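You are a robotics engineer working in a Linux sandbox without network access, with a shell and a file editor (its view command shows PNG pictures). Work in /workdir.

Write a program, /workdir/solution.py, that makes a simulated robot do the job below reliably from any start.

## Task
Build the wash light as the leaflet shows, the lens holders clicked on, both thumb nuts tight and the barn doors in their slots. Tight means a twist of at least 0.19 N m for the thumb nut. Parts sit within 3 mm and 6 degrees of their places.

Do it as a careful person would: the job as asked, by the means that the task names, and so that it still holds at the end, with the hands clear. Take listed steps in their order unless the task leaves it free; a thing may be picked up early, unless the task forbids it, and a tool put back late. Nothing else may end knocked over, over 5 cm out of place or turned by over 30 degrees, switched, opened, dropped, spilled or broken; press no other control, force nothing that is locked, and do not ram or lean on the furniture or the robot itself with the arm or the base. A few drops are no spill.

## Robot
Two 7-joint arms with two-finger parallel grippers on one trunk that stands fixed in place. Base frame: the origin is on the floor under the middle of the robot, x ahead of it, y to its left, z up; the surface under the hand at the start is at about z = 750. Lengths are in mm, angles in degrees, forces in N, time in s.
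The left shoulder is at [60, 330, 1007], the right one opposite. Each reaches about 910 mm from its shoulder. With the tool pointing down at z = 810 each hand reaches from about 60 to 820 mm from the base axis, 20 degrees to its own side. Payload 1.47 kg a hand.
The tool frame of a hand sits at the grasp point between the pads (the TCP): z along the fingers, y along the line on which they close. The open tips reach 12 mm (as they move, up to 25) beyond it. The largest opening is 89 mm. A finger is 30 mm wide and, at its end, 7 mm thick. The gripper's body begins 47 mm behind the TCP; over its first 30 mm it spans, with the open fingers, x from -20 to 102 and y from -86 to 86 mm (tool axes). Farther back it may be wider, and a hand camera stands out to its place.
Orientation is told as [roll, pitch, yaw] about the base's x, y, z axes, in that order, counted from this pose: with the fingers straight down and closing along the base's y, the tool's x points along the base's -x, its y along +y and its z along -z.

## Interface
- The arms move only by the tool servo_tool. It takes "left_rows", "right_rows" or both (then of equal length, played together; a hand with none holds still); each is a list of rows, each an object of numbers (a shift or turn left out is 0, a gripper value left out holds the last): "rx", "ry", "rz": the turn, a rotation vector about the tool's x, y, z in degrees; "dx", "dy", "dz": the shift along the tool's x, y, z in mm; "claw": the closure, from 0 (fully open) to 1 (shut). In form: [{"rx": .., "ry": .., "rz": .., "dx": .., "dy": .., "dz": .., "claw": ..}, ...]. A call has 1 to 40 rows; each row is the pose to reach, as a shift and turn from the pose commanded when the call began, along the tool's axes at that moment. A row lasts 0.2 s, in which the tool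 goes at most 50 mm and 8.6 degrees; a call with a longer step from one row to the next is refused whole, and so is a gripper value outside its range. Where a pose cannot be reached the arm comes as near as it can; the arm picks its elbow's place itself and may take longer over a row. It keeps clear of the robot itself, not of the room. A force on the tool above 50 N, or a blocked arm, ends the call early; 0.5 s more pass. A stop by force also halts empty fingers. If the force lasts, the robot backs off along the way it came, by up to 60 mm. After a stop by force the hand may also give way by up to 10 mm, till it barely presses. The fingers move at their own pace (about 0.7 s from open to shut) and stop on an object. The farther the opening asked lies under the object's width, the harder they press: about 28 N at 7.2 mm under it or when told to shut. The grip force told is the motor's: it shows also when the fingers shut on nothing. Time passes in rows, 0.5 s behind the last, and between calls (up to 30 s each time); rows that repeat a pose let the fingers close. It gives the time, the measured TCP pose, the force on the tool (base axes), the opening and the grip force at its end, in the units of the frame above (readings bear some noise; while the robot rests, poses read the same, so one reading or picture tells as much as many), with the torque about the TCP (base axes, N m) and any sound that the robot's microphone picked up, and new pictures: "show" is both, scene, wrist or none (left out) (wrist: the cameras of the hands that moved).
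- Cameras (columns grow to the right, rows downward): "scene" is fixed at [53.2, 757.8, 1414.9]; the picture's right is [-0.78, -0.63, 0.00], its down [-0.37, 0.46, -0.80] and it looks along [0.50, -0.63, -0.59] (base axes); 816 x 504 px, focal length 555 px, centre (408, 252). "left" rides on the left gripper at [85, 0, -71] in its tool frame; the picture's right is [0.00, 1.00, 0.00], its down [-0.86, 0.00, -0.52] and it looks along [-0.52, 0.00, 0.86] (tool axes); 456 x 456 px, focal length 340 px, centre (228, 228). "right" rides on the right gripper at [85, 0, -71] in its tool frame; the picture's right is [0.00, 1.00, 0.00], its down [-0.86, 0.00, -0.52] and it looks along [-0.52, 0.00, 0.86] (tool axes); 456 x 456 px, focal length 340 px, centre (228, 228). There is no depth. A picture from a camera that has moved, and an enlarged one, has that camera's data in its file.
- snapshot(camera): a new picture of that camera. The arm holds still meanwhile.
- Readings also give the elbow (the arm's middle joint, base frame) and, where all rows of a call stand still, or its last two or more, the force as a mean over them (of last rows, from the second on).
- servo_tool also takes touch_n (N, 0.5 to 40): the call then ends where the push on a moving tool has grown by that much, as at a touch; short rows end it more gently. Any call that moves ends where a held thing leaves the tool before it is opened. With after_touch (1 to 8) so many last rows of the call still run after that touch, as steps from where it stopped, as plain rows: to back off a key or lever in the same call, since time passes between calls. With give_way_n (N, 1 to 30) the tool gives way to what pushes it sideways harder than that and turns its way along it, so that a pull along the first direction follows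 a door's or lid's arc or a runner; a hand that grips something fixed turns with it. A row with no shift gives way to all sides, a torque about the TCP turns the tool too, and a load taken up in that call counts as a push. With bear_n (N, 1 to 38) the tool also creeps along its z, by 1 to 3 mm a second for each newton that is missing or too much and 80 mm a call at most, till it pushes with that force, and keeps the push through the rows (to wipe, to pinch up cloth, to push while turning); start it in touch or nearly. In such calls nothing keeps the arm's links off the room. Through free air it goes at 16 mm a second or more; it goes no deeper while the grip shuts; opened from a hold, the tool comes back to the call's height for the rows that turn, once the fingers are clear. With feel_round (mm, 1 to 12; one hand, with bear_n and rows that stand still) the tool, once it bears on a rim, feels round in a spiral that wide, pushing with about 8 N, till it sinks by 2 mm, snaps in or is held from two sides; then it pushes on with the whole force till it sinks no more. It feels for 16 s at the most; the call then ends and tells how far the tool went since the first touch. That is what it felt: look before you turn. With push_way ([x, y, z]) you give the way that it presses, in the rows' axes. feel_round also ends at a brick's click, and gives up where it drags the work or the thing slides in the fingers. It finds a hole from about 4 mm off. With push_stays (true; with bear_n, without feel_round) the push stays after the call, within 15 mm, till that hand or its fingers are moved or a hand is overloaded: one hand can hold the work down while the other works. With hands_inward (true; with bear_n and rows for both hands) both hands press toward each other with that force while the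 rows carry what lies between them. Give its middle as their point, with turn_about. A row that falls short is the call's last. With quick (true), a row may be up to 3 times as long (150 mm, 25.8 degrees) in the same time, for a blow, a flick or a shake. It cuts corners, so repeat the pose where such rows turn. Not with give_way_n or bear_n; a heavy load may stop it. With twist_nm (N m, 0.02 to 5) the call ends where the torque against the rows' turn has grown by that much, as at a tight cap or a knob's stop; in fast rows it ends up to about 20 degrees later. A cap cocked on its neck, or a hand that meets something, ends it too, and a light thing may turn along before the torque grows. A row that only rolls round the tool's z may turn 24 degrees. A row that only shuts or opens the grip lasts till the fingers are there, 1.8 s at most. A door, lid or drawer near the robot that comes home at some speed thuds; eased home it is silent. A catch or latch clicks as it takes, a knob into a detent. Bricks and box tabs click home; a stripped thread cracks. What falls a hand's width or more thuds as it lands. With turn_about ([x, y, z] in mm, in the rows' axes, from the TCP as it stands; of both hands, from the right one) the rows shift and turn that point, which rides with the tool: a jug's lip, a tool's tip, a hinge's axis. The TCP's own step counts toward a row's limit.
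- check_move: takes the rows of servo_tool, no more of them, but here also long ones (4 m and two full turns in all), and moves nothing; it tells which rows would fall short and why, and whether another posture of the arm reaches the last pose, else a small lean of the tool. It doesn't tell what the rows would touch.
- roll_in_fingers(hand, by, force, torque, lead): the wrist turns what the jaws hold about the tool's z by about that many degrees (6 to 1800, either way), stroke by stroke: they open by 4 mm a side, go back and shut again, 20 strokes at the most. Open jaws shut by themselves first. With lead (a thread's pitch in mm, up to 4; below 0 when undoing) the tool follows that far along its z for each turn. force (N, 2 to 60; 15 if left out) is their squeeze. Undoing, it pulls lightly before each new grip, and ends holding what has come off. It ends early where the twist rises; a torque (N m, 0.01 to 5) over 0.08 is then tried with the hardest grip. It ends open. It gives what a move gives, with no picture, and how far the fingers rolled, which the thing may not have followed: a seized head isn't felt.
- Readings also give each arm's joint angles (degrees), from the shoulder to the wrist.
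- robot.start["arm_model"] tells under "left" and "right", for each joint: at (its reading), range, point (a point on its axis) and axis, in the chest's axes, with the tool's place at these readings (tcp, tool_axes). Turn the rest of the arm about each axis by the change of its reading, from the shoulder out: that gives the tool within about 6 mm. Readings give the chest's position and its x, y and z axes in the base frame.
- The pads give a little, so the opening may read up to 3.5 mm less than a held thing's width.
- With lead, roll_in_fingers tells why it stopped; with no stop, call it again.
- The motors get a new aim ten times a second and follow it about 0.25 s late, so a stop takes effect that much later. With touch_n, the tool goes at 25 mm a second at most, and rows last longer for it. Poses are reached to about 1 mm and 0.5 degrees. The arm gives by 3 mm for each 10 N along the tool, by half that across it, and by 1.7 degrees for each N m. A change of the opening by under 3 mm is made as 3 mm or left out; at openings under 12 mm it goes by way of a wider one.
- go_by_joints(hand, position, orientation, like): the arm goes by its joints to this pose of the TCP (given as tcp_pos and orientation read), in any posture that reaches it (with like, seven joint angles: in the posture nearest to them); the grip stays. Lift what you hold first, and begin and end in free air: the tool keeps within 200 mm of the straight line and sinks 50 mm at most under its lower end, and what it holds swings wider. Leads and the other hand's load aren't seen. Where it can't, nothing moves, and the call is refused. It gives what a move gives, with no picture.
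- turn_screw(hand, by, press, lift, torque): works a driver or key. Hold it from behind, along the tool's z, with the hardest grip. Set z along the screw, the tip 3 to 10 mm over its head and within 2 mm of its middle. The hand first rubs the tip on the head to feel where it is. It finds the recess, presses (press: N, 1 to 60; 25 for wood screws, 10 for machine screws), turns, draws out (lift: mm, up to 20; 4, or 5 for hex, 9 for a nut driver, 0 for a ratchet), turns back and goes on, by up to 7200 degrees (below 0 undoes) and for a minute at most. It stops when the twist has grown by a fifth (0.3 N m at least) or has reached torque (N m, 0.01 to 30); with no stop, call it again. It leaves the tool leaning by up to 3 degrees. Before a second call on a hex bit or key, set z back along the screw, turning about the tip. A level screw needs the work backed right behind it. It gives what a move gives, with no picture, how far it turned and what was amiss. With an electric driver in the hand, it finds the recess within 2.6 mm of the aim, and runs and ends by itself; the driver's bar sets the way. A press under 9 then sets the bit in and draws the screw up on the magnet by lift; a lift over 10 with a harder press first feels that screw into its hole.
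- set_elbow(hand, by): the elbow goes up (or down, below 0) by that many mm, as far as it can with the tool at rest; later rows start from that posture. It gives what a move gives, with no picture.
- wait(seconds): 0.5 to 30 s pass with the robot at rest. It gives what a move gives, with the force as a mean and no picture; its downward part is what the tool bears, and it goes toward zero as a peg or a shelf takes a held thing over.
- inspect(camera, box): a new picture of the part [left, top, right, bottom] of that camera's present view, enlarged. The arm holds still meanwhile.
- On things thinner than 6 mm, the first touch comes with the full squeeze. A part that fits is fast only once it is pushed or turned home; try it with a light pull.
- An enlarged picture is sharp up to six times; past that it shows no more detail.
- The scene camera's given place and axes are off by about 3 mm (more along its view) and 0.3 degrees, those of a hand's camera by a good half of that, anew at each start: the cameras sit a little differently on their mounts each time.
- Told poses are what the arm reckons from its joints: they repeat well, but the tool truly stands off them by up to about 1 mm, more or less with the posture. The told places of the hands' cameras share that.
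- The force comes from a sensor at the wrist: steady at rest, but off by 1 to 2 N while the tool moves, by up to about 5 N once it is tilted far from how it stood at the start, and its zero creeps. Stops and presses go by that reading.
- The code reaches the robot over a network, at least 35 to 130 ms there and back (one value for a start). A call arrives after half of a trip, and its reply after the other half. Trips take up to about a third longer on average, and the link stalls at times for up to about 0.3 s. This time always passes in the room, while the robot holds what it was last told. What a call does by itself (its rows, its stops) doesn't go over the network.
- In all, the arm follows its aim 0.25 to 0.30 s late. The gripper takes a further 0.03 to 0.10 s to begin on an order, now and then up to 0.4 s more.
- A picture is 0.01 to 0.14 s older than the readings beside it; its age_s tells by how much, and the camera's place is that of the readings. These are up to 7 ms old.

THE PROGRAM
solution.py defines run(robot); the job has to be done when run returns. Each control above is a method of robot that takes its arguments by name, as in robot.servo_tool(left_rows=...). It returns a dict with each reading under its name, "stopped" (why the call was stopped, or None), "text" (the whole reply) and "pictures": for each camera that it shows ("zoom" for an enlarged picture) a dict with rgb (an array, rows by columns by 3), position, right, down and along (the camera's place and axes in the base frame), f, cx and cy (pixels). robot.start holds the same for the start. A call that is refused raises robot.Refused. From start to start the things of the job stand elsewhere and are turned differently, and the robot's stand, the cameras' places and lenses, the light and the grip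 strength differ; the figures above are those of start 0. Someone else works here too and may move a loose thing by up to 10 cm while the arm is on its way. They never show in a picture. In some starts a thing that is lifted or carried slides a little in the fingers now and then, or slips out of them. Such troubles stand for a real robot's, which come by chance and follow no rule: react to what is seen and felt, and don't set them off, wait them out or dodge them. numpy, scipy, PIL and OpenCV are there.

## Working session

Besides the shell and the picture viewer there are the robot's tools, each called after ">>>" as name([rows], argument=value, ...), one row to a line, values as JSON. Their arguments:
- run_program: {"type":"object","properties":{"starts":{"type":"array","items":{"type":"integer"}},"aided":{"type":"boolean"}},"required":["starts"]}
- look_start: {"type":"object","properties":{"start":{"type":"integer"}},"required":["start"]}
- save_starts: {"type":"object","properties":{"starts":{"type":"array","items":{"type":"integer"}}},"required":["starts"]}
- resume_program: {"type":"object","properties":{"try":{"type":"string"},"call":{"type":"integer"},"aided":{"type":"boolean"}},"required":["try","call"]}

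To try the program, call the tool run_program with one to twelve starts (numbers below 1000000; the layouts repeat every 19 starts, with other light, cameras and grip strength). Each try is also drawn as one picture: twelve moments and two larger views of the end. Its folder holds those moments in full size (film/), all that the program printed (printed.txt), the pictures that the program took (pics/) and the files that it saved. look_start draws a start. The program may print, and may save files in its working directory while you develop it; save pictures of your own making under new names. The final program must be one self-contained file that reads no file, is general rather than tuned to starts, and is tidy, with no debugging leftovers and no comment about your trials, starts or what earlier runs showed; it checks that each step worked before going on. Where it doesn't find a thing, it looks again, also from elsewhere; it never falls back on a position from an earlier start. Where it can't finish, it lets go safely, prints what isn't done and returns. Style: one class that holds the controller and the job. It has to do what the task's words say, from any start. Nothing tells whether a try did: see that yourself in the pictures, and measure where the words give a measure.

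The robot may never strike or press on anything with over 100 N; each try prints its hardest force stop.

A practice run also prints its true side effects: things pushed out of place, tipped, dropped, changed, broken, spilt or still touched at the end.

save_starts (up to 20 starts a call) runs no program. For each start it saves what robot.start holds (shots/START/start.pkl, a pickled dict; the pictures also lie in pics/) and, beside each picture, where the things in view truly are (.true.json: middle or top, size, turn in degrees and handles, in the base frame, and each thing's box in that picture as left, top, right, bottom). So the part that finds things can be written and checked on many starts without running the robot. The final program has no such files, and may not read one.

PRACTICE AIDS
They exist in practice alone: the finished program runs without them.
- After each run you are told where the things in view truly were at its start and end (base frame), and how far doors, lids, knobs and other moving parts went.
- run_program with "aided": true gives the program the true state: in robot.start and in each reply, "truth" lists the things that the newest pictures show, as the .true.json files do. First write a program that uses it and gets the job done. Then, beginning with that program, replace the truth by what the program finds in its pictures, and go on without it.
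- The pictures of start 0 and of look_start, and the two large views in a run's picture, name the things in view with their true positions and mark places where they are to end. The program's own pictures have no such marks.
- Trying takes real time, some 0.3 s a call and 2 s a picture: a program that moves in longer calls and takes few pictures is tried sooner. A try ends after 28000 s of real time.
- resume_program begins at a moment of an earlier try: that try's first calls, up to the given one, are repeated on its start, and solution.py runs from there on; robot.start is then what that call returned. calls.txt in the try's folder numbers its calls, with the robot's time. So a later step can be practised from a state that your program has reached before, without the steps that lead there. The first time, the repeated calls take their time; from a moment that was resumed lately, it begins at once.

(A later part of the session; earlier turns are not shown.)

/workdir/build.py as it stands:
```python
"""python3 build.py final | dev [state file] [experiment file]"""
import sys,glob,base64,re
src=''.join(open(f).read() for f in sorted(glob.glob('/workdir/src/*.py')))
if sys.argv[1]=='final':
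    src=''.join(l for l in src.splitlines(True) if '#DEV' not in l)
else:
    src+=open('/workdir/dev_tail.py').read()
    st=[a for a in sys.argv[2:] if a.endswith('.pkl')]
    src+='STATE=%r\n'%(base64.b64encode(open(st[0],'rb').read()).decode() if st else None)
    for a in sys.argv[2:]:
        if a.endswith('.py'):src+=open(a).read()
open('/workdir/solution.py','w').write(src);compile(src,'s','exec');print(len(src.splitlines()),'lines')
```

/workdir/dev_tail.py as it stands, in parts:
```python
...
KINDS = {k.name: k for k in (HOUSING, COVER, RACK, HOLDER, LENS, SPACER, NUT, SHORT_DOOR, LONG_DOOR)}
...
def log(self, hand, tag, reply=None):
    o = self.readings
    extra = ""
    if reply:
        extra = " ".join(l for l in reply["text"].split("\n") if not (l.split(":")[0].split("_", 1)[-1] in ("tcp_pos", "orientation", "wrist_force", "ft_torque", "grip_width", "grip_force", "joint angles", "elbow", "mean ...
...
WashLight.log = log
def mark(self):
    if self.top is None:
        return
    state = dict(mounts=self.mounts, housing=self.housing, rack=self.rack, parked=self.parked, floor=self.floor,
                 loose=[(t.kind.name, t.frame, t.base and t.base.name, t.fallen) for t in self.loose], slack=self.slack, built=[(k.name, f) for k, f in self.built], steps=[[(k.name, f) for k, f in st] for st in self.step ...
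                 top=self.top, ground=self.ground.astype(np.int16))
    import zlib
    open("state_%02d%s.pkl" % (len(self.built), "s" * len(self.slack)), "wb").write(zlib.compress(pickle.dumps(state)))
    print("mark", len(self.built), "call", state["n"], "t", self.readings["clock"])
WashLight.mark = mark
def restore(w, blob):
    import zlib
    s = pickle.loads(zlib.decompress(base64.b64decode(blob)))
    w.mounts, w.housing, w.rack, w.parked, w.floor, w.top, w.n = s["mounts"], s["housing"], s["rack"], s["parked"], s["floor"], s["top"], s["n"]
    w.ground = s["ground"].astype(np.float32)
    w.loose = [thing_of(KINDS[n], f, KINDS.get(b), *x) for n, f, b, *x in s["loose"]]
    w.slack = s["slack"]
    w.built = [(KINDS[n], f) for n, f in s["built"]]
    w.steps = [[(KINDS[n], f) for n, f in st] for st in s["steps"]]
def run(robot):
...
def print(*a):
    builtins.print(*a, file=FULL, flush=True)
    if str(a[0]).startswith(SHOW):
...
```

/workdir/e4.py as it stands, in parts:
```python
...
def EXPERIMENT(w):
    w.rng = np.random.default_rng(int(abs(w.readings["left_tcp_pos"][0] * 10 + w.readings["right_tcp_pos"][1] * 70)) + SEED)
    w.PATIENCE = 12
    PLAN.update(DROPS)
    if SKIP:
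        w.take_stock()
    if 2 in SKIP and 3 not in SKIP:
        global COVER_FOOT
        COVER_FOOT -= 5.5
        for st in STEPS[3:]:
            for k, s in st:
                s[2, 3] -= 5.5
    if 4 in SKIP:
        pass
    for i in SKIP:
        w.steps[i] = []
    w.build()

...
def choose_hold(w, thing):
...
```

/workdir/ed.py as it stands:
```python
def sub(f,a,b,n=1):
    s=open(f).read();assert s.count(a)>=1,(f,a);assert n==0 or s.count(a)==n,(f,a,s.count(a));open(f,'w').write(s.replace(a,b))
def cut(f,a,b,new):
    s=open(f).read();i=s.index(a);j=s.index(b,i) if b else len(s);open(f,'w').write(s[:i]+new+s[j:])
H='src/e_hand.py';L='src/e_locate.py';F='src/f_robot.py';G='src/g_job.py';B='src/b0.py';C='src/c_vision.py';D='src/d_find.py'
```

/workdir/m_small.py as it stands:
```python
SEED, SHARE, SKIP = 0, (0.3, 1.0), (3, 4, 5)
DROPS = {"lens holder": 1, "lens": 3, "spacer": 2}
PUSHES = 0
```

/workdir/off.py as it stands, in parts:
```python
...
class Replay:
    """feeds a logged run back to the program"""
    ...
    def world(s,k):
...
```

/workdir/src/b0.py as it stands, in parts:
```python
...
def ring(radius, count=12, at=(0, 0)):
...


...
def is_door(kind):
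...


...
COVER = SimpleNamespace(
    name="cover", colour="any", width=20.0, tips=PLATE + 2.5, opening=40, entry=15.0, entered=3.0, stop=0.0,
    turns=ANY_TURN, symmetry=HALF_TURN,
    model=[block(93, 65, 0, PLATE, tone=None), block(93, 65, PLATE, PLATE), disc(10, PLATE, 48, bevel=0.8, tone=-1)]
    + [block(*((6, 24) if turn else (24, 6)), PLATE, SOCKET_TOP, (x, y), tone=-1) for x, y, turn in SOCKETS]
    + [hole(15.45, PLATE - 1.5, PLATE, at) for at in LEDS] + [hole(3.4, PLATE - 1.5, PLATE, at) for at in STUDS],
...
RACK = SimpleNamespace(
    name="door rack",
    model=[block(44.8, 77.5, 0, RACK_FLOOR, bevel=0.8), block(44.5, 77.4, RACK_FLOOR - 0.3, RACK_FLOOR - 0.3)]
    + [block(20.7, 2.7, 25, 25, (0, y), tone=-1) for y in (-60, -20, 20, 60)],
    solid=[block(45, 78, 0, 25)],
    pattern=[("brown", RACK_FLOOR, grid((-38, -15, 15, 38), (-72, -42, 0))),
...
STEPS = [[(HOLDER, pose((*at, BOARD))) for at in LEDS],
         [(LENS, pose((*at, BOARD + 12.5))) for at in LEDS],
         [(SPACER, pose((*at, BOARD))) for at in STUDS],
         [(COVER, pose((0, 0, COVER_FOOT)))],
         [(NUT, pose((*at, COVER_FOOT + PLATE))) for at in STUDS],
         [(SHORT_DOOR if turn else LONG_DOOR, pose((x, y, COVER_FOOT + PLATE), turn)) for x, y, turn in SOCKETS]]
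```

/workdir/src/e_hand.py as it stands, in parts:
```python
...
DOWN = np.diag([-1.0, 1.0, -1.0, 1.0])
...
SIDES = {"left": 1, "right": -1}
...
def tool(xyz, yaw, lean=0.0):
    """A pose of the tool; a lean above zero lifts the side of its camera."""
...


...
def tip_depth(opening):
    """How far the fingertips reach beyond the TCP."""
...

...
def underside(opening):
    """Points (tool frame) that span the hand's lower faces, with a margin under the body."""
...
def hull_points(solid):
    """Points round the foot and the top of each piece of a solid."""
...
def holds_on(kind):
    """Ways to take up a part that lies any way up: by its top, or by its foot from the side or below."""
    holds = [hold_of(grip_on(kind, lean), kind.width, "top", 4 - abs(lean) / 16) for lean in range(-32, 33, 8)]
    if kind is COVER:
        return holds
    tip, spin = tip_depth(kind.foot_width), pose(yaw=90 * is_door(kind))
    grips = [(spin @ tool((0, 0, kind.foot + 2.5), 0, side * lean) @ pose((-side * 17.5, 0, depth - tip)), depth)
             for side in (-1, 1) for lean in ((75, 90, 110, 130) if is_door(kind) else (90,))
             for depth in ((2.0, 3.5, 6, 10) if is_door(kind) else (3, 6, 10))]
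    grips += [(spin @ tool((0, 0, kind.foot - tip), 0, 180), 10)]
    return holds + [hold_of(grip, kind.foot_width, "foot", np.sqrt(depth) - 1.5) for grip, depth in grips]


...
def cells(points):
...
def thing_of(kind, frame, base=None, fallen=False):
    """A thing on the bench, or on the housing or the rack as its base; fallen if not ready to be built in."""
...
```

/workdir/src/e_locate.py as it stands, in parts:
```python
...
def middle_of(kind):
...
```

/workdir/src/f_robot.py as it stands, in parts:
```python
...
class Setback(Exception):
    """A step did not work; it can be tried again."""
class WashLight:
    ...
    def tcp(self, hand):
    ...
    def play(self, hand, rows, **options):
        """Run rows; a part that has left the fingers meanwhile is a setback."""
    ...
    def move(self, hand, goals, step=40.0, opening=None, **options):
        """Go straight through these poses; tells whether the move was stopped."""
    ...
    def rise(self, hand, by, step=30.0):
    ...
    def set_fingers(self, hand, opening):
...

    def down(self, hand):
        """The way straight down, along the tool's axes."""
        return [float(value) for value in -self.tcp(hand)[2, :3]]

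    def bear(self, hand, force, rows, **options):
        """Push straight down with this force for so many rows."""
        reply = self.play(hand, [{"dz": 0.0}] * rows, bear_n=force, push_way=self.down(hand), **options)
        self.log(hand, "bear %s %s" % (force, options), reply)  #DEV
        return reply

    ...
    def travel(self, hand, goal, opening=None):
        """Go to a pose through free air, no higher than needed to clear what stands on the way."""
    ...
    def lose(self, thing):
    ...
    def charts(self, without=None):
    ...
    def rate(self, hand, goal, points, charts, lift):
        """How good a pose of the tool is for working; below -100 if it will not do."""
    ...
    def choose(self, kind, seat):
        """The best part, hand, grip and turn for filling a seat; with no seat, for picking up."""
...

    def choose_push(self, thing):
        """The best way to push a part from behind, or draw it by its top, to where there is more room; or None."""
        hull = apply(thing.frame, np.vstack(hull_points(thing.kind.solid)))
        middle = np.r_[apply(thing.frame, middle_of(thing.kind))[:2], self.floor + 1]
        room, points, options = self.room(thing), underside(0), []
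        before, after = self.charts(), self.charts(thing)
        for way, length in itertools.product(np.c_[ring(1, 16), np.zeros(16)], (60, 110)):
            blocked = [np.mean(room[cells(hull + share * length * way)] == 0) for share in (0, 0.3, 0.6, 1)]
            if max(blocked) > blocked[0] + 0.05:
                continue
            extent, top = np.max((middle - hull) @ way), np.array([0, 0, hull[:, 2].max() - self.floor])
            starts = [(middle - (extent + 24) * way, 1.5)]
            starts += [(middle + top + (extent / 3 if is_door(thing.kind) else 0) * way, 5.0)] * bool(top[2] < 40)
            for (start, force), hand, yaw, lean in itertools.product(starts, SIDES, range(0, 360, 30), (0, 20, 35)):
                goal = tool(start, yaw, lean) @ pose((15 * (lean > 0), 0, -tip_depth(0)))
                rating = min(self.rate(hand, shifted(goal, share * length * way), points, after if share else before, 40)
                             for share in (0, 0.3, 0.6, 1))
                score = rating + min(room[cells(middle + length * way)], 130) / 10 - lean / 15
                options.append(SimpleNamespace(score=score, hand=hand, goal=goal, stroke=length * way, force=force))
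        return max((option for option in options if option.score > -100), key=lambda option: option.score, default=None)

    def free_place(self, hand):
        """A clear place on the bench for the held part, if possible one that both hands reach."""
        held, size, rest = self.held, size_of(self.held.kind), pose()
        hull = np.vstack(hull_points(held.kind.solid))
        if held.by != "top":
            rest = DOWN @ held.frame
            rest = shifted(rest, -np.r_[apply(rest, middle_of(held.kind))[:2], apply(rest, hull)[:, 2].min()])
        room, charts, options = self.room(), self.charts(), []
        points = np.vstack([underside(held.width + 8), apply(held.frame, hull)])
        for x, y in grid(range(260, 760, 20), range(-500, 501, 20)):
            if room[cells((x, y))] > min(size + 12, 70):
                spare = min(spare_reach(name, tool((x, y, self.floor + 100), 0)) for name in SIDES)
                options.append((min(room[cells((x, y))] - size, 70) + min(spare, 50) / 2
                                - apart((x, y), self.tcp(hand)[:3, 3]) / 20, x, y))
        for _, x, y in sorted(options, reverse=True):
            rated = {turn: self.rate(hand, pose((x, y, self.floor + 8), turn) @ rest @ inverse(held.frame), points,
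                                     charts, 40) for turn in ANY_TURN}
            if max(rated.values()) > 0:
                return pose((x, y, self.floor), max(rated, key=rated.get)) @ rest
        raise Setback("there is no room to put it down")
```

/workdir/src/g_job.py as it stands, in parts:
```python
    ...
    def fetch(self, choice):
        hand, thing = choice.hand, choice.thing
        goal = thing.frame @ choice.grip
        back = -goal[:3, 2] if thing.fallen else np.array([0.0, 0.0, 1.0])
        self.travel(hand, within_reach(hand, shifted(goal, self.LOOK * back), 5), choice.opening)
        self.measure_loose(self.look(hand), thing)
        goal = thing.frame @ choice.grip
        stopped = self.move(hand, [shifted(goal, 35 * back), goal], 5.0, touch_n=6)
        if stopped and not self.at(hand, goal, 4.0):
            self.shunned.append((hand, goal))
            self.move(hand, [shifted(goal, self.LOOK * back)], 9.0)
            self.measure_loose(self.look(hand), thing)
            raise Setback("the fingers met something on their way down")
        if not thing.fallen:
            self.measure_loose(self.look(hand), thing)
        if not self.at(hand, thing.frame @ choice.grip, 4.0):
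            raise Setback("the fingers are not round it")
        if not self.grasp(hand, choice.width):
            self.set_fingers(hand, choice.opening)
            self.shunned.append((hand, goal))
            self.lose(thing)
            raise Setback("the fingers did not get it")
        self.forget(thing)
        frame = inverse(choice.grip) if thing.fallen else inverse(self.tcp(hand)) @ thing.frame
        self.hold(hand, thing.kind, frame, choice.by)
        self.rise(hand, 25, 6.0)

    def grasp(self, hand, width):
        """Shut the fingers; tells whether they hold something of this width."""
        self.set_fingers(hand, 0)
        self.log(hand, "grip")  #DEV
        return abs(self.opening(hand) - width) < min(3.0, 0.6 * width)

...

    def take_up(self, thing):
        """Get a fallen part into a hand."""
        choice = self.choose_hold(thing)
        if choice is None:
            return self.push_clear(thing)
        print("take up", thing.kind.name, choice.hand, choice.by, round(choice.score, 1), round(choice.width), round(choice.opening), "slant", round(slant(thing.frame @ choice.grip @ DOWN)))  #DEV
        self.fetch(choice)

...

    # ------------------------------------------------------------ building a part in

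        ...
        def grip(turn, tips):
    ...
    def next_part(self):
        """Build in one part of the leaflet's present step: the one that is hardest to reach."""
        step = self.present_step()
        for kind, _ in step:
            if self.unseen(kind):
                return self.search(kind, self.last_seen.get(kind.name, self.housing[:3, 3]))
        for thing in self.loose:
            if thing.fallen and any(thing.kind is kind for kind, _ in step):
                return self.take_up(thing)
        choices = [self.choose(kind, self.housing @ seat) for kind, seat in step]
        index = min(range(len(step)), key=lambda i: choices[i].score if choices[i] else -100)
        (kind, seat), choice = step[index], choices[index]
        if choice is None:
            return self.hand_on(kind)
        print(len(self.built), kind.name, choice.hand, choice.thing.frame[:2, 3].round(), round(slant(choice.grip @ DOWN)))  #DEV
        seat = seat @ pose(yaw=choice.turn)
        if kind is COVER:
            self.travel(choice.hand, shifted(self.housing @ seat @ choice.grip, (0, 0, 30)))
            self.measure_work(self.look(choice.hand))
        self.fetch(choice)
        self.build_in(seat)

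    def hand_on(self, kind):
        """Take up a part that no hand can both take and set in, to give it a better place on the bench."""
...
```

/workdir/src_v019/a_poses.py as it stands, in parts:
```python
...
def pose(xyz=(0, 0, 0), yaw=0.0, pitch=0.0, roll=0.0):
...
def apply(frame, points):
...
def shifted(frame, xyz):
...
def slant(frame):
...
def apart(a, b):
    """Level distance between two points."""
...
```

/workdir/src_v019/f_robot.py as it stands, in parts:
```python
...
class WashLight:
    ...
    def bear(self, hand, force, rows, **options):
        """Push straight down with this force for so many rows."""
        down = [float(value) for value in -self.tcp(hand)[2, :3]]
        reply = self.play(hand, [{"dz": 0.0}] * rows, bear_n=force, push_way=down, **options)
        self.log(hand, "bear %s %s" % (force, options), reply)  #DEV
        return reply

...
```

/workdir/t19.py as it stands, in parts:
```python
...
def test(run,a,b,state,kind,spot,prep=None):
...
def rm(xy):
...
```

```bash
cd /workdir && python3 - <<'EOF'
from ed import *
sub(H,'for lean in ((75, 90, 110, 130) if is_door(kind) else (90,))','for lean in (range(45, 136, 5) if is_door(kind) else (90,))')
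sub(H,'((2.0, 3.5, 6, 10) if is_door(kind) else (3, 6, 10))','((1.5, 3.5, 6, 10) if is_door(kind) else (3, 6, 10))')
cut(F,'    def choose_push(','    def free_place(','''    def choose_push(self, thing):
        """The best hand, pose and stroke for pushing a part along the bench to where there is more room, or None."""
        hull = apply(thing.frame, np.vstack(hull_points(thing.kind.solid)))
        middle = np.r_[apply(thing.frame, middle_of(thing.kind))[:2], self.floor + 1]
        room, points, options = self.room(thing), underside(0), []
        before, after = self.charts(), self.charts(thing)
        for way, length in itertools.product(np.c_[ring(1, 16), np.zeros(16)], (45, 80, 120)):
            blocked = [np.mean(room[cells(hull + share * length * way)] == 0) for share in (0, 0.3, 0.6, 1)]
            if max(blocked) > blocked[0] + 0.08:
                continue
            start = middle - (np.max((middle - hull) @ way) + 20) * way
            for hand, yaw, lean in itertools.product(SIDES, range(0, 360, 30), (0, 20, 35)):
                goal = tool(start, yaw, lean) @ pose((15 * (lean > 0), 0, -tip_depth(0)))
                rating = min(self.rate(hand, shifted(goal, part * length * way), points, after if part else before, 40)
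                             for part in (0, 0.3, 0.6, 1))
                score = rating + min(room[cells(middle + length * way)], 130) / 10 - lean / 15
                options.append(SimpleNamespace(score=score, hand=hand, goal=goal, stroke=length * way))
        return max((option for option in options if option.score > -100), key=lambda option: option.score, default=None)

''')
cut(G,'    def take_up(','    # ------------------------------------------------------------ building a part in','''    def touch_bench(self, hand):
        """Sink till the fingertips rest lightly on what lies under them."""
        self.move(hand, [shifted(self.tcp(hand), (0, 0, -6))], 0.6, touch_n=2.5)
        self.log(hand, "touch")  #DEV

    def push_clear(self, thing):
        """Push a part that no hand can get hold of with the shut fingers, and look for it afterwards."""
        push = self.choose_push(thing)
        if push is None:
            self.lose(thing)
            raise Setback(f"no hand can get at the {thing.kind.name}")
        print("take up: push", thing.kind.name, push.hand, round(push.score, 1), push.stroke.round(), round(slant(push.goal @ DOWN)))  #DEV
        hand = push.hand
        self.travel(hand, shifted(push.goal, (0, 0, 40)), 0)
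        self.shunned.append((hand, push.goal))
        if not self.move(hand, [shifted(push.goal, (0, 0, 2))], 5.0, touch_n=4):
            self.touch_bench(hand)
            self.move(hand, [shifted(self.tcp(hand), push.stroke)], 5.0, touch_n=12)
            self.log(hand, "pushed")  #DEV
            thing.frame = shifted(thing.frame, 0.6 * push.stroke)
            self.move(hand, [shifted(self.tcp(hand), (0, 0, 3) - 0.1 * push.stroke)], 5.0)
        self.lose(thing)
        self.rise(hand, 60, 9.0)

''')
sub(G,'''        if not self.grasp(hand, choice.width):
''','''        if apply(goal, underside(choice.width))[:, 2].min() < self.floor + 2.2:
            self.set_fingers(hand, choice.width + 5)
            self.touch_bench(hand)
        if not self.grasp(hand, choice.width):
''')
sub(G,'''        self.set_fingers(hand, 0)
        self.log(hand, "grip")''','''        self.set_fingers(hand, max(0, width - 12))
        self.log(hand, "grip")''')
cut(G,'''        for thing in self.loose:
            if thing.fallen and any(''','''        print(len(self.built), kind.name''','''        choices = [(self.choose(kind, self.housing @ seat), kind, seat) for kind, seat in step]
        fallen = [thing for thing in self.loose if thing.fallen and any(thing.kind is kind for kind, _ in step)]
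        if fallen:
            hold, choices = self.choose_hold(fallen[0]), [option for option in choices if option[0]]
            print("take up", fallen[0].kind.name, hold and (hold.hand, hold.by, round(float(hold.score), 1), round(hold.width), round(hold.opening), "slant", round(slant(fallen[0].frame @ hold.grip @ DOWN))))  #DEV
            in_the_way = any(option[0].thing.base is RACK and apart(self.rack[:3, 3], fallen[0].frame[:3, 3]) < 150
                             for option in choices)
            if not in_the_way or (hold and hold.by != "side"):
                return self.fetch(hold) if hold else self.push_clear(fallen[0])
        choice, kind, seat = min(choices, key=lambda option: option[0].score if option[0] else -100)
        if choice is None:
            return self.hand_on(kind)
''')
sub(F,'''        reply = self.play(hand, [{"dz": 0.0}] * rows, bear_n=force, push_way=self.down(hand), **options)
''','''        down = [float(value) for value in -self.tcp(hand)[2, :3]]
        reply = self.play(hand, [{"dz": 0.0}] * rows, bear_n=force, push_way=down, **options)
''')
cut(F,'    def down(self','    def bear(','')
sub('e4.py','''    w.PATIENCE = 12
''','''    w.PATIENCE = 9
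''')
open('e4.py','a').write('''
_search = WashLight.search
def search(w, kind, spot):
    try:
        return _search(w, kind, spot)
    except Setback:
        w.PATIENCE = 0
        raise
WashLight.search = search
''')
sub('dev_tail.py','''WashLight.mark = mark
''','''WashLight.mark = mark
_back_off = WashLight.back_off
def back_off(self):
    _back_off(self)
    if self.held is None:
        self.mark("b%d" % self.n)
WashLight.back_off = back_off
''')
sub('dev_tail.py','def mark(self):','def mark(self, name=None):')
sub('dev_tail.py','''open("state_%02d%s.pkl" % (len(self.built), "s" * len(self.slack)), "wb")''','''open("state_%s.pkl" % (name or "%02d%s" % (len(self.built), "s" * len(self.slack))), "wb")''')
sub('dev_tail.py','top=self.top, ground','strayed=[(t.kind.name, t.frame) for t in self.strayed], top=self.top, ground')
sub('dev_tail.py','''    w.slack = s["slack"]
''','''    w.slack = s["slack"]
    w.strayed = [thing_of(KINDS[n], f) for n, f in s.get("strayed", [])]
''')
EOF
OMP_NUM_THREADS=1 python3 - <<'EOF'
from t19 import *
def nodoor(w):w.loose=[t for t in w.loose if not is_door(t.kind)]
w,t,vs=test('021_start29',274,285,4,'short barn door',(502,-215,846),nodoor)
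w,t,vs=test('020_start23',185,196,4,'short barn door',(585,94,902),rm((492,-200)))
EOF
python3 build.py dev e4.py m_small.py
```

```text
  locate 0.94 [ 509. -226.  766.] 63
  noted short barn door [ 509. -226.  766.] tilt 63
('left', 'foot', np.float64(16.6), 40.0, 2) 0.1
('right', np.float64(6.8), array([ 439., -255.,  776.]), 0, array([42., 17.,  0.])) 0.9
  locate 0.89 [621.  97. 752.] 92
  noted short barn door [621.  97. 752.] tilt 92
None 0.1
None 0.5
2035 lines
```

>>> run_program(starts=[21,25,28,31], aided=true)

```text
start 21: the program ran to its end; ended at 912 s after 381 calls; force stops 0; side effects: none; picture: runs/022_start21/film.png
truly, at the start (base frame, mm): wash light housing middle [630.0, 64.0, 800.0], turned -88.0 degrees; frosted lens middle [452.0, -243.0, 758.0], turned 155.0 degrees; frosted lens middle [489.0, -150.0, 758.0], turned -162.0 degrees; frosted lens middle [433.0, -63.0, 758.0], turned 176.0 degrees; frosted lens middle [593.0, -98.0, 758.0], turned -30.0 degrees; front cover middle [743.0, 336.0, 774.0], turned -87.0 degrees; cover spacer middle [812.0, 81.0, 765.0], turned -29.0 degrees; cover spacer middle [681.0, -107.0, 765.0], turned -36.0 degrees; long barn door middle [677.0, -243.0, 800.0], turned -77.0 degrees; long barn door middle [638.0, -253.0, 800.0], turned -77.0 degrees; short barn door middle [597.0, -262.0, 800.0], turned -77.0 degrees; short barn door middle [558.0, -271.0, 800.0], turned -77.0 degrees; lens holder middle [514.0, 245.0, 760.0], turned -119.0 degrees; lens holder middle [477.0, 117.0, 760.0], turned 17.0 degrees; lens holder middle [434.0, 192.0, 760.0], turned 88.0 degrees; lens holder middle [565.0, 424.0, 760.0], turned 57.0 degrees
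truly, at the end (base frame, mm): wash light housing middle [630.0, 64.0, 800.0], turned -88.0 degrees; frosted lens middle [589.0, 92.0, 827.0], turned 48.0 degrees; frosted lens middle [647.0, 94.0, 827.0], turned -161.0 degrees; frosted lens middle [649.0, 35.0, 827.0], turned -129.0 degrees; frosted lens middle [591.0, 34.0, 827.0], turned -88.0 degrees; front cover middle [743.0, 336.0, 774.0], turned -87.0 degrees; cover spacer middle [812.0, 81.0, 765.0], turned -29.0 degrees; cover spacer middle [620.0, 58.0, 814.0], turned 70.0 degrees; long barn door middle [677.0, -243.0, 800.0], turned -77.0 degrees; long barn door middle [638.0, -253.0, 800.0], turned -77.0 degrees; short barn door middle [597.0, -262.0, 800.0], turned -77.0 degrees; short barn door middle [558.0, -271.0, 800.0], turned -77.0 degrees; lens holder middle [591.0, 34.0, 816.0], turned -58.0 degrees; lens holder middle [649.0, 36.0, 816.0], turned 19.0 degrees; lens holder middle [647.0, 94.0, 816.0], turned 149.0 degrees; lens holder middle [589.0, 92.0, 816.0], turned -80.0 degrees
DROP 52 lens holder share 0.58 in housing frame [-189.  -14.   15.]
Trying again: it slipped out of the fingers.
  search lens holder [605. 229. 822.]
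  noted lens holder [602. 239. 760.] tilt 0
DROP 137 lens share 0.70 in housing frame [ 17. -78.  89.]
Trying again: it slipped out of the fingers.
  search lens [560.  56. 847.]
  noted lens [506.  40. 758.] tilt 2
Trying again: it is not where it was.
  search lens [ 490. -151.  758.]
  noted lens [518. -78. 758.] tilt 2
DROP 192 lens share 0.99 in housing frame [-53. -52.  89.]
Trying again: it slipped out of the fingers.
  search lens [577. 103. 873.]
  noted lens [468. 179. 768.] tilt 90
take up lens ('right', 'foot', 18.0, 28, 44, 'slant', 0)
DROP 259 lens share 0.91 in housing frame [ 24. -78.  88.]
Trying again: it slipped out of the fingers.
  search lens [558.  54. 847.]
  noted lens [507.  48. 759.] tilt 173
take up lens ('right', 'foot', 17.4, 28, 44, 'slant', 7)
DROP 334 spacer share 0.88 in housing frame [  1. -30. 101.]
Trying again: it slipped out of the fingers.
  search spacer [596.  81. 880.]
  noted spacer [621.  58. 814.] tilt 90
take up spacer None
Trying again: no hand can get at the spacer.
  search spacer [621.  58. 814.]
  noted spacer [621.  58. 814.] tilt 89
take up spacer None
Trying again: no hand can get at the spacer.
  search spacer [621.  58. 814.]
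  noted spacer [621.  57. 814.] tilt 90
take up spacer None
Trying again: no hand can get at the spacer.
  search spacer [621.  57. 814.]
  noted spacer [621.  58. 814.] tilt 90
take up spacer None
Trying again: no hand can get at the spacer.
Not done: spacer not built in, spacer not built in

start 25: the program ran to its end; ended at 840 s after 364 calls; force stops 0; side effects: none; picture: runs/022_start25/film.png
truly, at the start (base frame, mm): wash light housing middle [638.0, 39.0, 800.0], turned 60.0 degrees; frosted lens middle [456.0, 59.0, 758.0], turned -66.0 degrees; frosted lens middle [437.0, -47.0, 758.0], turned -169.0 degrees; frosted lens middle [525.0, 270.0, 758.0], turned -135.0 degrees; frosted lens middle [386.0, -163.0, 758.0], turned -13.0 degrees; front cover middle [778.0, 404.0, 774.0], turned 78.0 degrees; cover spacer middle [474.0, 400.0, 765.0], turned -179.0 degrees; cover spacer middle [577.0, 271.0, 765.0], turned -84.0 degrees; long barn door middle [633.0, -195.0, 800.0], turned -62.0 degrees; long barn door middle [598.0, -214.0, 800.0], turned -62.0 degrees; short barn door middle [562.0, -234.0, 800.0], turned -62.0 degrees; short barn door middle [527.0, -253.0, 800.0], turned -62.0 degrees; lens holder middle [637.0, 211.0, 760.0], turned 56.0 degrees; lens holder middle [378.0, 53.0, 760.0], turned 111.0 degrees; lens holder middle [726.0, 239.0, 760.0], turned 60.0 degrees; lens holder middle [376.0, 274.0, 760.0], turned -38.0 degrees
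truly, at the end (base frame, mm): wash light housing middle [638.0, 39.0, 800.0], turned 60.0 degrees; frosted lens middle [637.0, 73.0, 827.0], turned 17.0 degrees; frosted lens middle [608.0, 23.0, 827.0], turned 140.0 degrees; frosted lens middle [687.0, 45.0, 827.0], turned -22.0 degrees; frosted lens middle [658.0, -6.0, 827.0], turned 123.0 degrees; front cover middle [872.0, 430.0, 774.0], turned 81.0 degrees; cover spacer middle [618.0, -18.0, 821.0], turned 124.0 degrees; cover spacer middle [677.0, 86.0, 821.0], turned -42.0 degrees; long barn door middle [633.0, -195.0, 800.0], turned -62.0 degrees; long barn door middle [598.0, -214.0, 800.0], turned -62.0 degrees; short barn door middle [562.0, -234.0, 800.0], turned -62.0 degrees; short barn door middle [527.0, -253.0, 800.0], turned -62.0 degrees; lens holder middle [658.0, -6.0, 816.0], turned -168.0 degrees; lens holder middle [687.0, 45.0, 816.0], turned 155.0 degrees; lens holder middle [637.0, 73.0, 816.0], turned -43.0 degrees; lens holder middle [608.0, 23.0, 816.0], turned -142.0 degrees
DROP 53 lens holder share 0.94 in housing frame [ 50. -25. 115.]
Trying again: it slipped out of the fingers.
  search lens holder [692.  58. 875.]
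  noted lens holder [695.  64. 819.] tilt 11
take up lens holder ('left', 'top', 18.4, 36, 52, 'slant', 11)
  TRUE held lens holder [-2.3  0.  -0.1] tilt 0 0
DROP 150 lens share 0.43 in housing frame [220. 104.  15.]
Trying again: it slipped out of the fingers.
  search lens [688. 273. 772.]
  noted lens [676. 275. 759.] tilt 1
DROP 185 lens share 0.51 in housing frame [-153.   40.   54.]
Trying again: it slipped out of the fingers.
  search lens [549. -78. 819.]
  noted lens [546. -74. 759.] tilt 1
DROP 223 lens share 0.98 in housing frame [24. 75. 90.]
Trying again: it slipped out of the fingers.
  search lens [615.  82. 864.]
  noted lens [471. 193. 758.] tilt 180
take up lens ('left', 'foot', 19.0, 28, 44, 'slant', 0)
DROP 299 spacer share 0.57 in housing frame [ 34. 146.  22.]
Trying again: it slipped out of the fingers.
  search spacer [539. 115. 811.]
  noted spacer [538. 125. 765.] tilt 0
  TRUE held cover spacer [-2.  -0.5 -0.3] tilt 0 0
DROP 334 spacer share 0.57 in housing frame [168.  99.  14.]
Trying again: it slipped out of the fingers.
  search spacer [649. 227. 804.]
  noted spacer [645. 228. 765.] tilt 0
The wash light is built.

start 28: the program ran to its end; ended at 909 s after 391 calls; force stops 0; side effects: none; picture: runs/022_start28/film.png
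truly, at the start (base frame, mm): wash light housing middle [504.0, 18.0, 800.0], turned -86.0 degrees; frosted lens middle [627.0, -13.0, 758.0], turned -157.0 degrees; frosted lens middle [379.0, -261.0, 758.0], turned -79.0 degrees; frosted lens middle [436.0, -337.0, 758.0], turned -134.0 degrees; frosted lens middle [529.0, -167.0, 758.0], turned 67.0 degrees; front cover middle [622.0, 318.0, 774.0], turned -69.0 degrees; cover spacer middle [513.0, -224.0, 765.0], turned -146.0 degrees; cover spacer middle [386.0, 181.0, 765.0], turned -116.0 degrees; long barn door middle [697.0, -317.0, 800.0], turned -94.0 degrees; long barn door middle [658.0, -315.0, 800.0], turned -94.0 degrees; short barn door middle [616.0, -312.0, 800.0], turned -94.0 degrees; short barn door middle [576.0, -309.0, 800.0], turned -94.0 degrees; lens holder middle [345.0, 239.0, 760.0], turned -172.0 degrees; lens holder middle [457.0, 198.0, 760.0], turned 139.0 degrees; lens holder middle [649.0, 72.0, 760.0], turned -165.0 degrees; lens holder middle [348.0, 51.0, 760.0], turned -81.0 degrees
truly, at the end (base frame, mm): wash light housing middle [504.0, 18.0, 800.0], turned -86.0 degrees; frosted lens middle [466.0, -13.0, 827.0], turned -91.0 degrees; frosted lens middle [524.0, -10.0, 827.0], turned -133.0 degrees; frosted lens middle [461.0, 44.0, 827.0], turned -32.0 degrees; cover spacer middle [489.0, 77.0, 821.0], turned 5.0 degrees; cover spacer middle [497.0, -42.0, 821.0], turned -109.0 degrees; long barn door middle [697.0, -317.0, 800.0], turned -94.0 degrees; long barn door middle [658.0, -315.0, 800.0], turned -94.0 degrees; short barn door middle [616.0, -312.0, 800.0], turned -94.0 degrees; short barn door middle [576.0, -309.0, 800.0], turned -94.0 degrees;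 lens holder middle [462.0, 44.0, 816.0], turned -145.0 degrees; lens holder middle [523.0, -10.0, 816.0], turned 49.0 degrees; lens holder middle [466.0, -13.0, 816.0], turned 62.0 degrees; thumb nut middle [332.0, -192.0, 760.0], turned 101.0 degrees; thumb nut middle [403.0, -404.0, 760.0], turned 104.0 degrees
DROP 53 lens holder share 0.67 in housing frame [-122.   86.   69.]
Trying again: it slipped out of the fingers.
  search lens holder [570. 135. 831.]
  noted lens holder [569. 140. 759.] tilt 0
DROP 139 lens share 0.75 in housing frame [138. -61.  70.]
Trying again: it slipped out of the fingers.
  search lens [ 449. -102.  853.]
  noted lens [ 447. -114.  758.] tilt 0
DROP 174 lens share 0.40 in housing frame [117. 102.  57.]
Trying again: it slipped out of the fingers.
  search lens [ 593. -111.  815.]
  noted lens [ 598. -108.  759.] tilt 1
DROP 210 lens share 0.43 in housing frame [ 40. 168.  15.]
Trying again: it slipped out of the fingers.
  search lens [668.   5. 773.]
  noted lens [665.  -2. 759.] tilt 3
DROP 260 spacer share 0.65 in housing frame [   4. -143.   38.]
Trying again: it slipped out of the fingers.
  search spacer [359.  -2. 804.]
  noted spacer [352.  -0. 765.] tilt 0
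DROP 299 spacer share 0.85 in housing frame [ 13. 105.  70.]
Trying again: it slipped out of the fingers.
  search spacer [577.  27. 863.]
  noted spacer [608.  20. 758.] tilt 89
take up spacer ('left', 'side', 8.7, 16, 32, 'slant', 9)
  search spacer [ 480. -181.  760.]
  noted spacer [ 479. -181.  758.] tilt 89
take up spacer ('left', 'foot', 18.2, 16, 32, 'slant', 1)
The wash light is built.

start 31: the program ran to its end; ended at 979 s after 429 calls; force stops 0; side effects: none; picture: runs/022_start31/film.png
truly, at the start (base frame, mm): wash light housing middle [558.0, 46.0, 800.0], turned -90.0 degrees; frosted lens middle [441.0, 118.0, 758.0], turned 106.0 degrees; frosted lens middle [367.0, -24.0, 758.0], turned -24.0 degrees; frosted lens middle [676.0, -57.0, 758.0], turned 170.0 degrees; frosted lens middle [683.0, -255.0, 758.0], turned 75.0 degrees; front cover middle [630.0, 391.0, 774.0], turned -146.0 degrees; cover spacer middle [464.0, -86.0, 765.0], turned 30.0 degrees; cover spacer middle [734.0, 3.0, 765.0], turned -81.0 degrees; long barn door middle [543.0, -231.0, 800.0], turned -111.0 degrees; long barn door middle [506.0, -217.0, 800.0], turned -111.0 degrees; short barn door middle [467.0, -202.0, 800.0], turned -111.0 degrees; short barn door middle [430.0, -188.0, 800.0], turned -111.0 degrees; lens holder middle [444.0, 254.0, 760.0], turned -92.0 degrees; lens holder middle [680.0, 76.0, 760.0], turned 106.0 degrees; lens holder middle [703.0, 228.0, 760.0], turned -90.0 degrees; lens holder middle [450.0, 364.0, 760.0], turned 39.0 degrees
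truly, at the end (base frame, mm): wash light housing middle [558.0, 46.0, 800.0], turned -90.0 degrees; frosted lens middle [518.0, 75.0, 827.0], turned 0.0 degrees; frosted lens middle [576.0, 17.0, 827.0], turned 172.0 degrees; frosted lens middle [518.0, 17.0, 827.0], turned 60.0 degrees; frosted lens middle [577.0, 75.0, 827.0], turned -76.0 degrees; front cover middle [630.0, 391.0, 774.0], turned -146.0 degrees; cover spacer middle [464.0, -86.0, 765.0], turned 30.0 degrees; cover spacer middle [547.0, -14.0, 821.0], turned 1.0 degrees; long barn door middle [543.0, -231.0, 800.0], turned -111.0 degrees; long barn door middle [506.0, -217.0, 800.0], turned -111.0 degrees; short barn door middle [467.0, -202.0, 800.0], turned -111.0 degrees; short barn door middle [430.0, -188.0, 800.0], turned -111.0 degrees; lens holder middle [576.0, 75.0, 816.0], turned -53.0 degrees; lens holder middle [576.0, 17.0, 816.0], turned -31.0 degrees; lens holder middle [518.0, 17.0, 816.0], turned 42.0 degrees; lens holder middle [518.0, 75.0, 816.0], turned 128.0 degrees
DROP 51 lens holder share 0.44 in housing frame [-196.   23.   43.]
Trying again: it slipped out of the fingers.
  search lens holder [562. 239. 774.]
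  noted lens holder [568. 239. 760.] tilt 0
   [102] servo_tool stopped=stopped in row 4 (left hand): the held thing left the tool; the commanded pose is now the measured one
Trying again: it slipped out of the fingers.
  search lens holder [677.  60. 815.]
  noted lens holder [683.  74. 760.] tilt 0
  TRUE held lens holder [ 0.8  0.1 -2.7] tilt 0 0
DROP 156 lens share 0.74 in housing frame [ 15. -96.  90.]
Trying again: it slipped out of the fingers.
  search lens [463.  31. 848.]
  noted lens [463.  34. 759.] tilt 4
DROP 194 lens share 0.86 in housing frame [ 76. -60. 106.]
Trying again: it slipped out of the fingers.
  search lens [505. -21. 872.]
  noted lens [496. -25. 814.] tilt 0
take up lens ('left', 'top', 21.3, 36, 52, 'slant', 0)
DROP 247 lens share 0.75 in housing frame [17. 51. 99.]
Trying again: it slipped out of the fingers.
  search lens [580.  30. 856.]
  noted lens [624.  51. 802.] tilt 23
take up lens ('left', 'top', 17.2, 36, 52, 'slant', 7)
Trying again: no hand can take the lens from above.
take up lens ('right', 'side', 7.1, 36, 52, 'slant', 0)
  search lens [440. 220. 758.]
  noted lens [440. 221. 758.] tilt 2
DROP 338 spacer share 0.87 in housing frame [ 87.  51. 106.]
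Trying again: it slipped out of the fingers.
  search spacer [581. -34. 880.]
  noted spacer [ 567. -106.  758.] tilt 89
take up spacer ('left', 'side', 5.2, 30, 46, 'slant', 20)
  search spacer [440. 220. 758.]
  noted spacer [441. 221. 758.] tilt 88
take up spacer ('right', 'foot', 18.1, 16, 32, 'slant', 2)
  TRUE held cover spacer [-0.5  0.2  0.2] tilt 180 0
Not done: spacer not built in
```

```bash
cd /workdir && cat > m_full.py <<'EOF'
SEED, SHARE, SKIP = 0, (0.3, 1.0), ()
DROPS = {"cover": 1, "thumb nut": 2}
PUSHES = 0
EOF
sed -i 's/w.PATIENCE = 9/w.PATIENCE = 14/' e4.py
OMP_NUM_THREADS=1 python3 - <<'EOF'
from off import *
r=Replay('022_start25');w=r.world(9);w.parked=set();w.steps=[[],[],[],list(STEPS[3]),[],[]]
c=next(t for t in w.loose if t.kind is COVER)
for xy in ((872,430),(890,440),(910,440)):
    c.frame=pose((*xy,750),81);ch=w.choose(COVER,w.housing@STEPS[3][0][1]);ch2=w.choose(COVER,None)
    print(xy,ch and (ch.hand,round(ch.score,1),round(slant(ch.grip@DOWN))),ch2 and (ch2.hand,round(ch2.score,1),round(slant(ch2.grip@DOWN))))
EOF
sed -n '/^DROP 247/,/^DROP 338/p' runs/022_start31/full.txt | cut -c1-150 | grep -v locate | head -40; python3 build.py dev e4.py m_full.py
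```

```text
(872, 430) ('left', np.float64(6.3), 32) ('left', np.float64(-0.4), 32)
(890, 440) ('left', np.float64(5.0), 32) ('left', np.float64(-1.7), 32)
(910, 440) None None
DROP 247 lens share 0.75 in housing frame [17. 51. 99.]
Trying again: it slipped out of the fingers.
mark 6 call 249 t 558.0
  search lens [580.  30. 856.]
  noted lens [624.  51. 802.] tilt 23
take up lens ('left', 'top', 17.2, 36, 52, 'slant', 7)
  spot [-0.7  0.7] 0.81 69
  [266] grip [628.5, 51.8, 827.6] F [-0.3, 0.0, -0.2] w 35.6 j [ 10  48  23  72 -15  70  32] 
  [271] down 0.6 off [-0.   0.1] [443.8, 223.7, 783.4] F [-0.1, -0.1, 0.2] w 35.6 j [ -57   30   66  135  -21   45 -110] 
6 lens right [440. 220.] 0
  spot [ 0.6 -0.1] 0.98 83
  spot [-0.1  0.1] 0.92 90
  [281] grip [440.7, 220.5, 783.3] F [0.7, 0.2, 0.1] w 36.0 j [ 38  55  28  70 -26  60  -7] 
  held [ 0.08 -0.2  -0.11 -0.37 -0.   -0.  ] 0.88 89
  work [-0.67 -0.26 -0.03 -0.01] 0.82 266 [0.04 0.06 0.12 0.06]
  [287] down -0.2 off [-0.1 -0.5] [518.3, 16.9, 851.5] F [-0.3, 0.5, 0.3] w 36.0 j [  5  32  38 100 -23  55 -53] 
  end -0.2
  placed [ 0.52 -0.12  0.08  0.    0.  ] 0.64 54 [0.17 0.33 0.75 0.3  0.01]
mark 7 call 290 t 660.8
Trying again: no hand can take the lens from above.
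mark 7 call 291 t 663.1
take up lens ('right', 'side', 7.1, 36, 52, 'slant', 0)
  spot [-0.5 -1.2] 0.95 81
  [295] grip [452.3, 35.1, 777.3] F [0.2, 0.0, 0.2] w 35.6 j [   2   38   45  111  -36   46 -105] 
  [302] down -0.7 off [ 0.  -0.1] [445.0, 211.5, 777.4] F [0.0, 0.2, 0.4] w 35.6 j [ 53  51   3  72  -2  56 116] 
  search lens [440. 220. 758.]
  noted lens [440. 221. 758.] tilt 2
7 lens left [440. 221.] 0
  spot [0.8 0. ] 0.98 83
  spot [-0.4 -0. ] 0.9 90
  [321] grip [440.5, 220.6, 783.6] F [-0.9, 0.0, -0.2] w 35.6 j [ -8   7  23 144  -6  29 119] 
  held [ 0.08 -0.05 -0.2  -0.45 -0.   -0.  ] 0.92 92
  work [ 0.1   0.45 -0.21 -0.04] 0.88 270 [0.03 0.06 0.1  0.05]
  [328] down 0.3 off [-0.1 -0.1] [576.2, 16.4, 852.0] F [-1.7, 0.5, 2.1] w 35.6 j [ 10  35  26  91 -18  58 132] 
  end 0.3
  placed [ 0.65  0.28  0.19 -0.   -0.  ] 0.78 66 [0.1  0.3  0.55 0.3  0.01]
mark 8 call 331 t 754.4
8 spacer left [734.   2.] 16
  spot [0.3 1. ] 1.0 80
  spot [ 0.4 -0.1] 0.88 70
2035 lines
```

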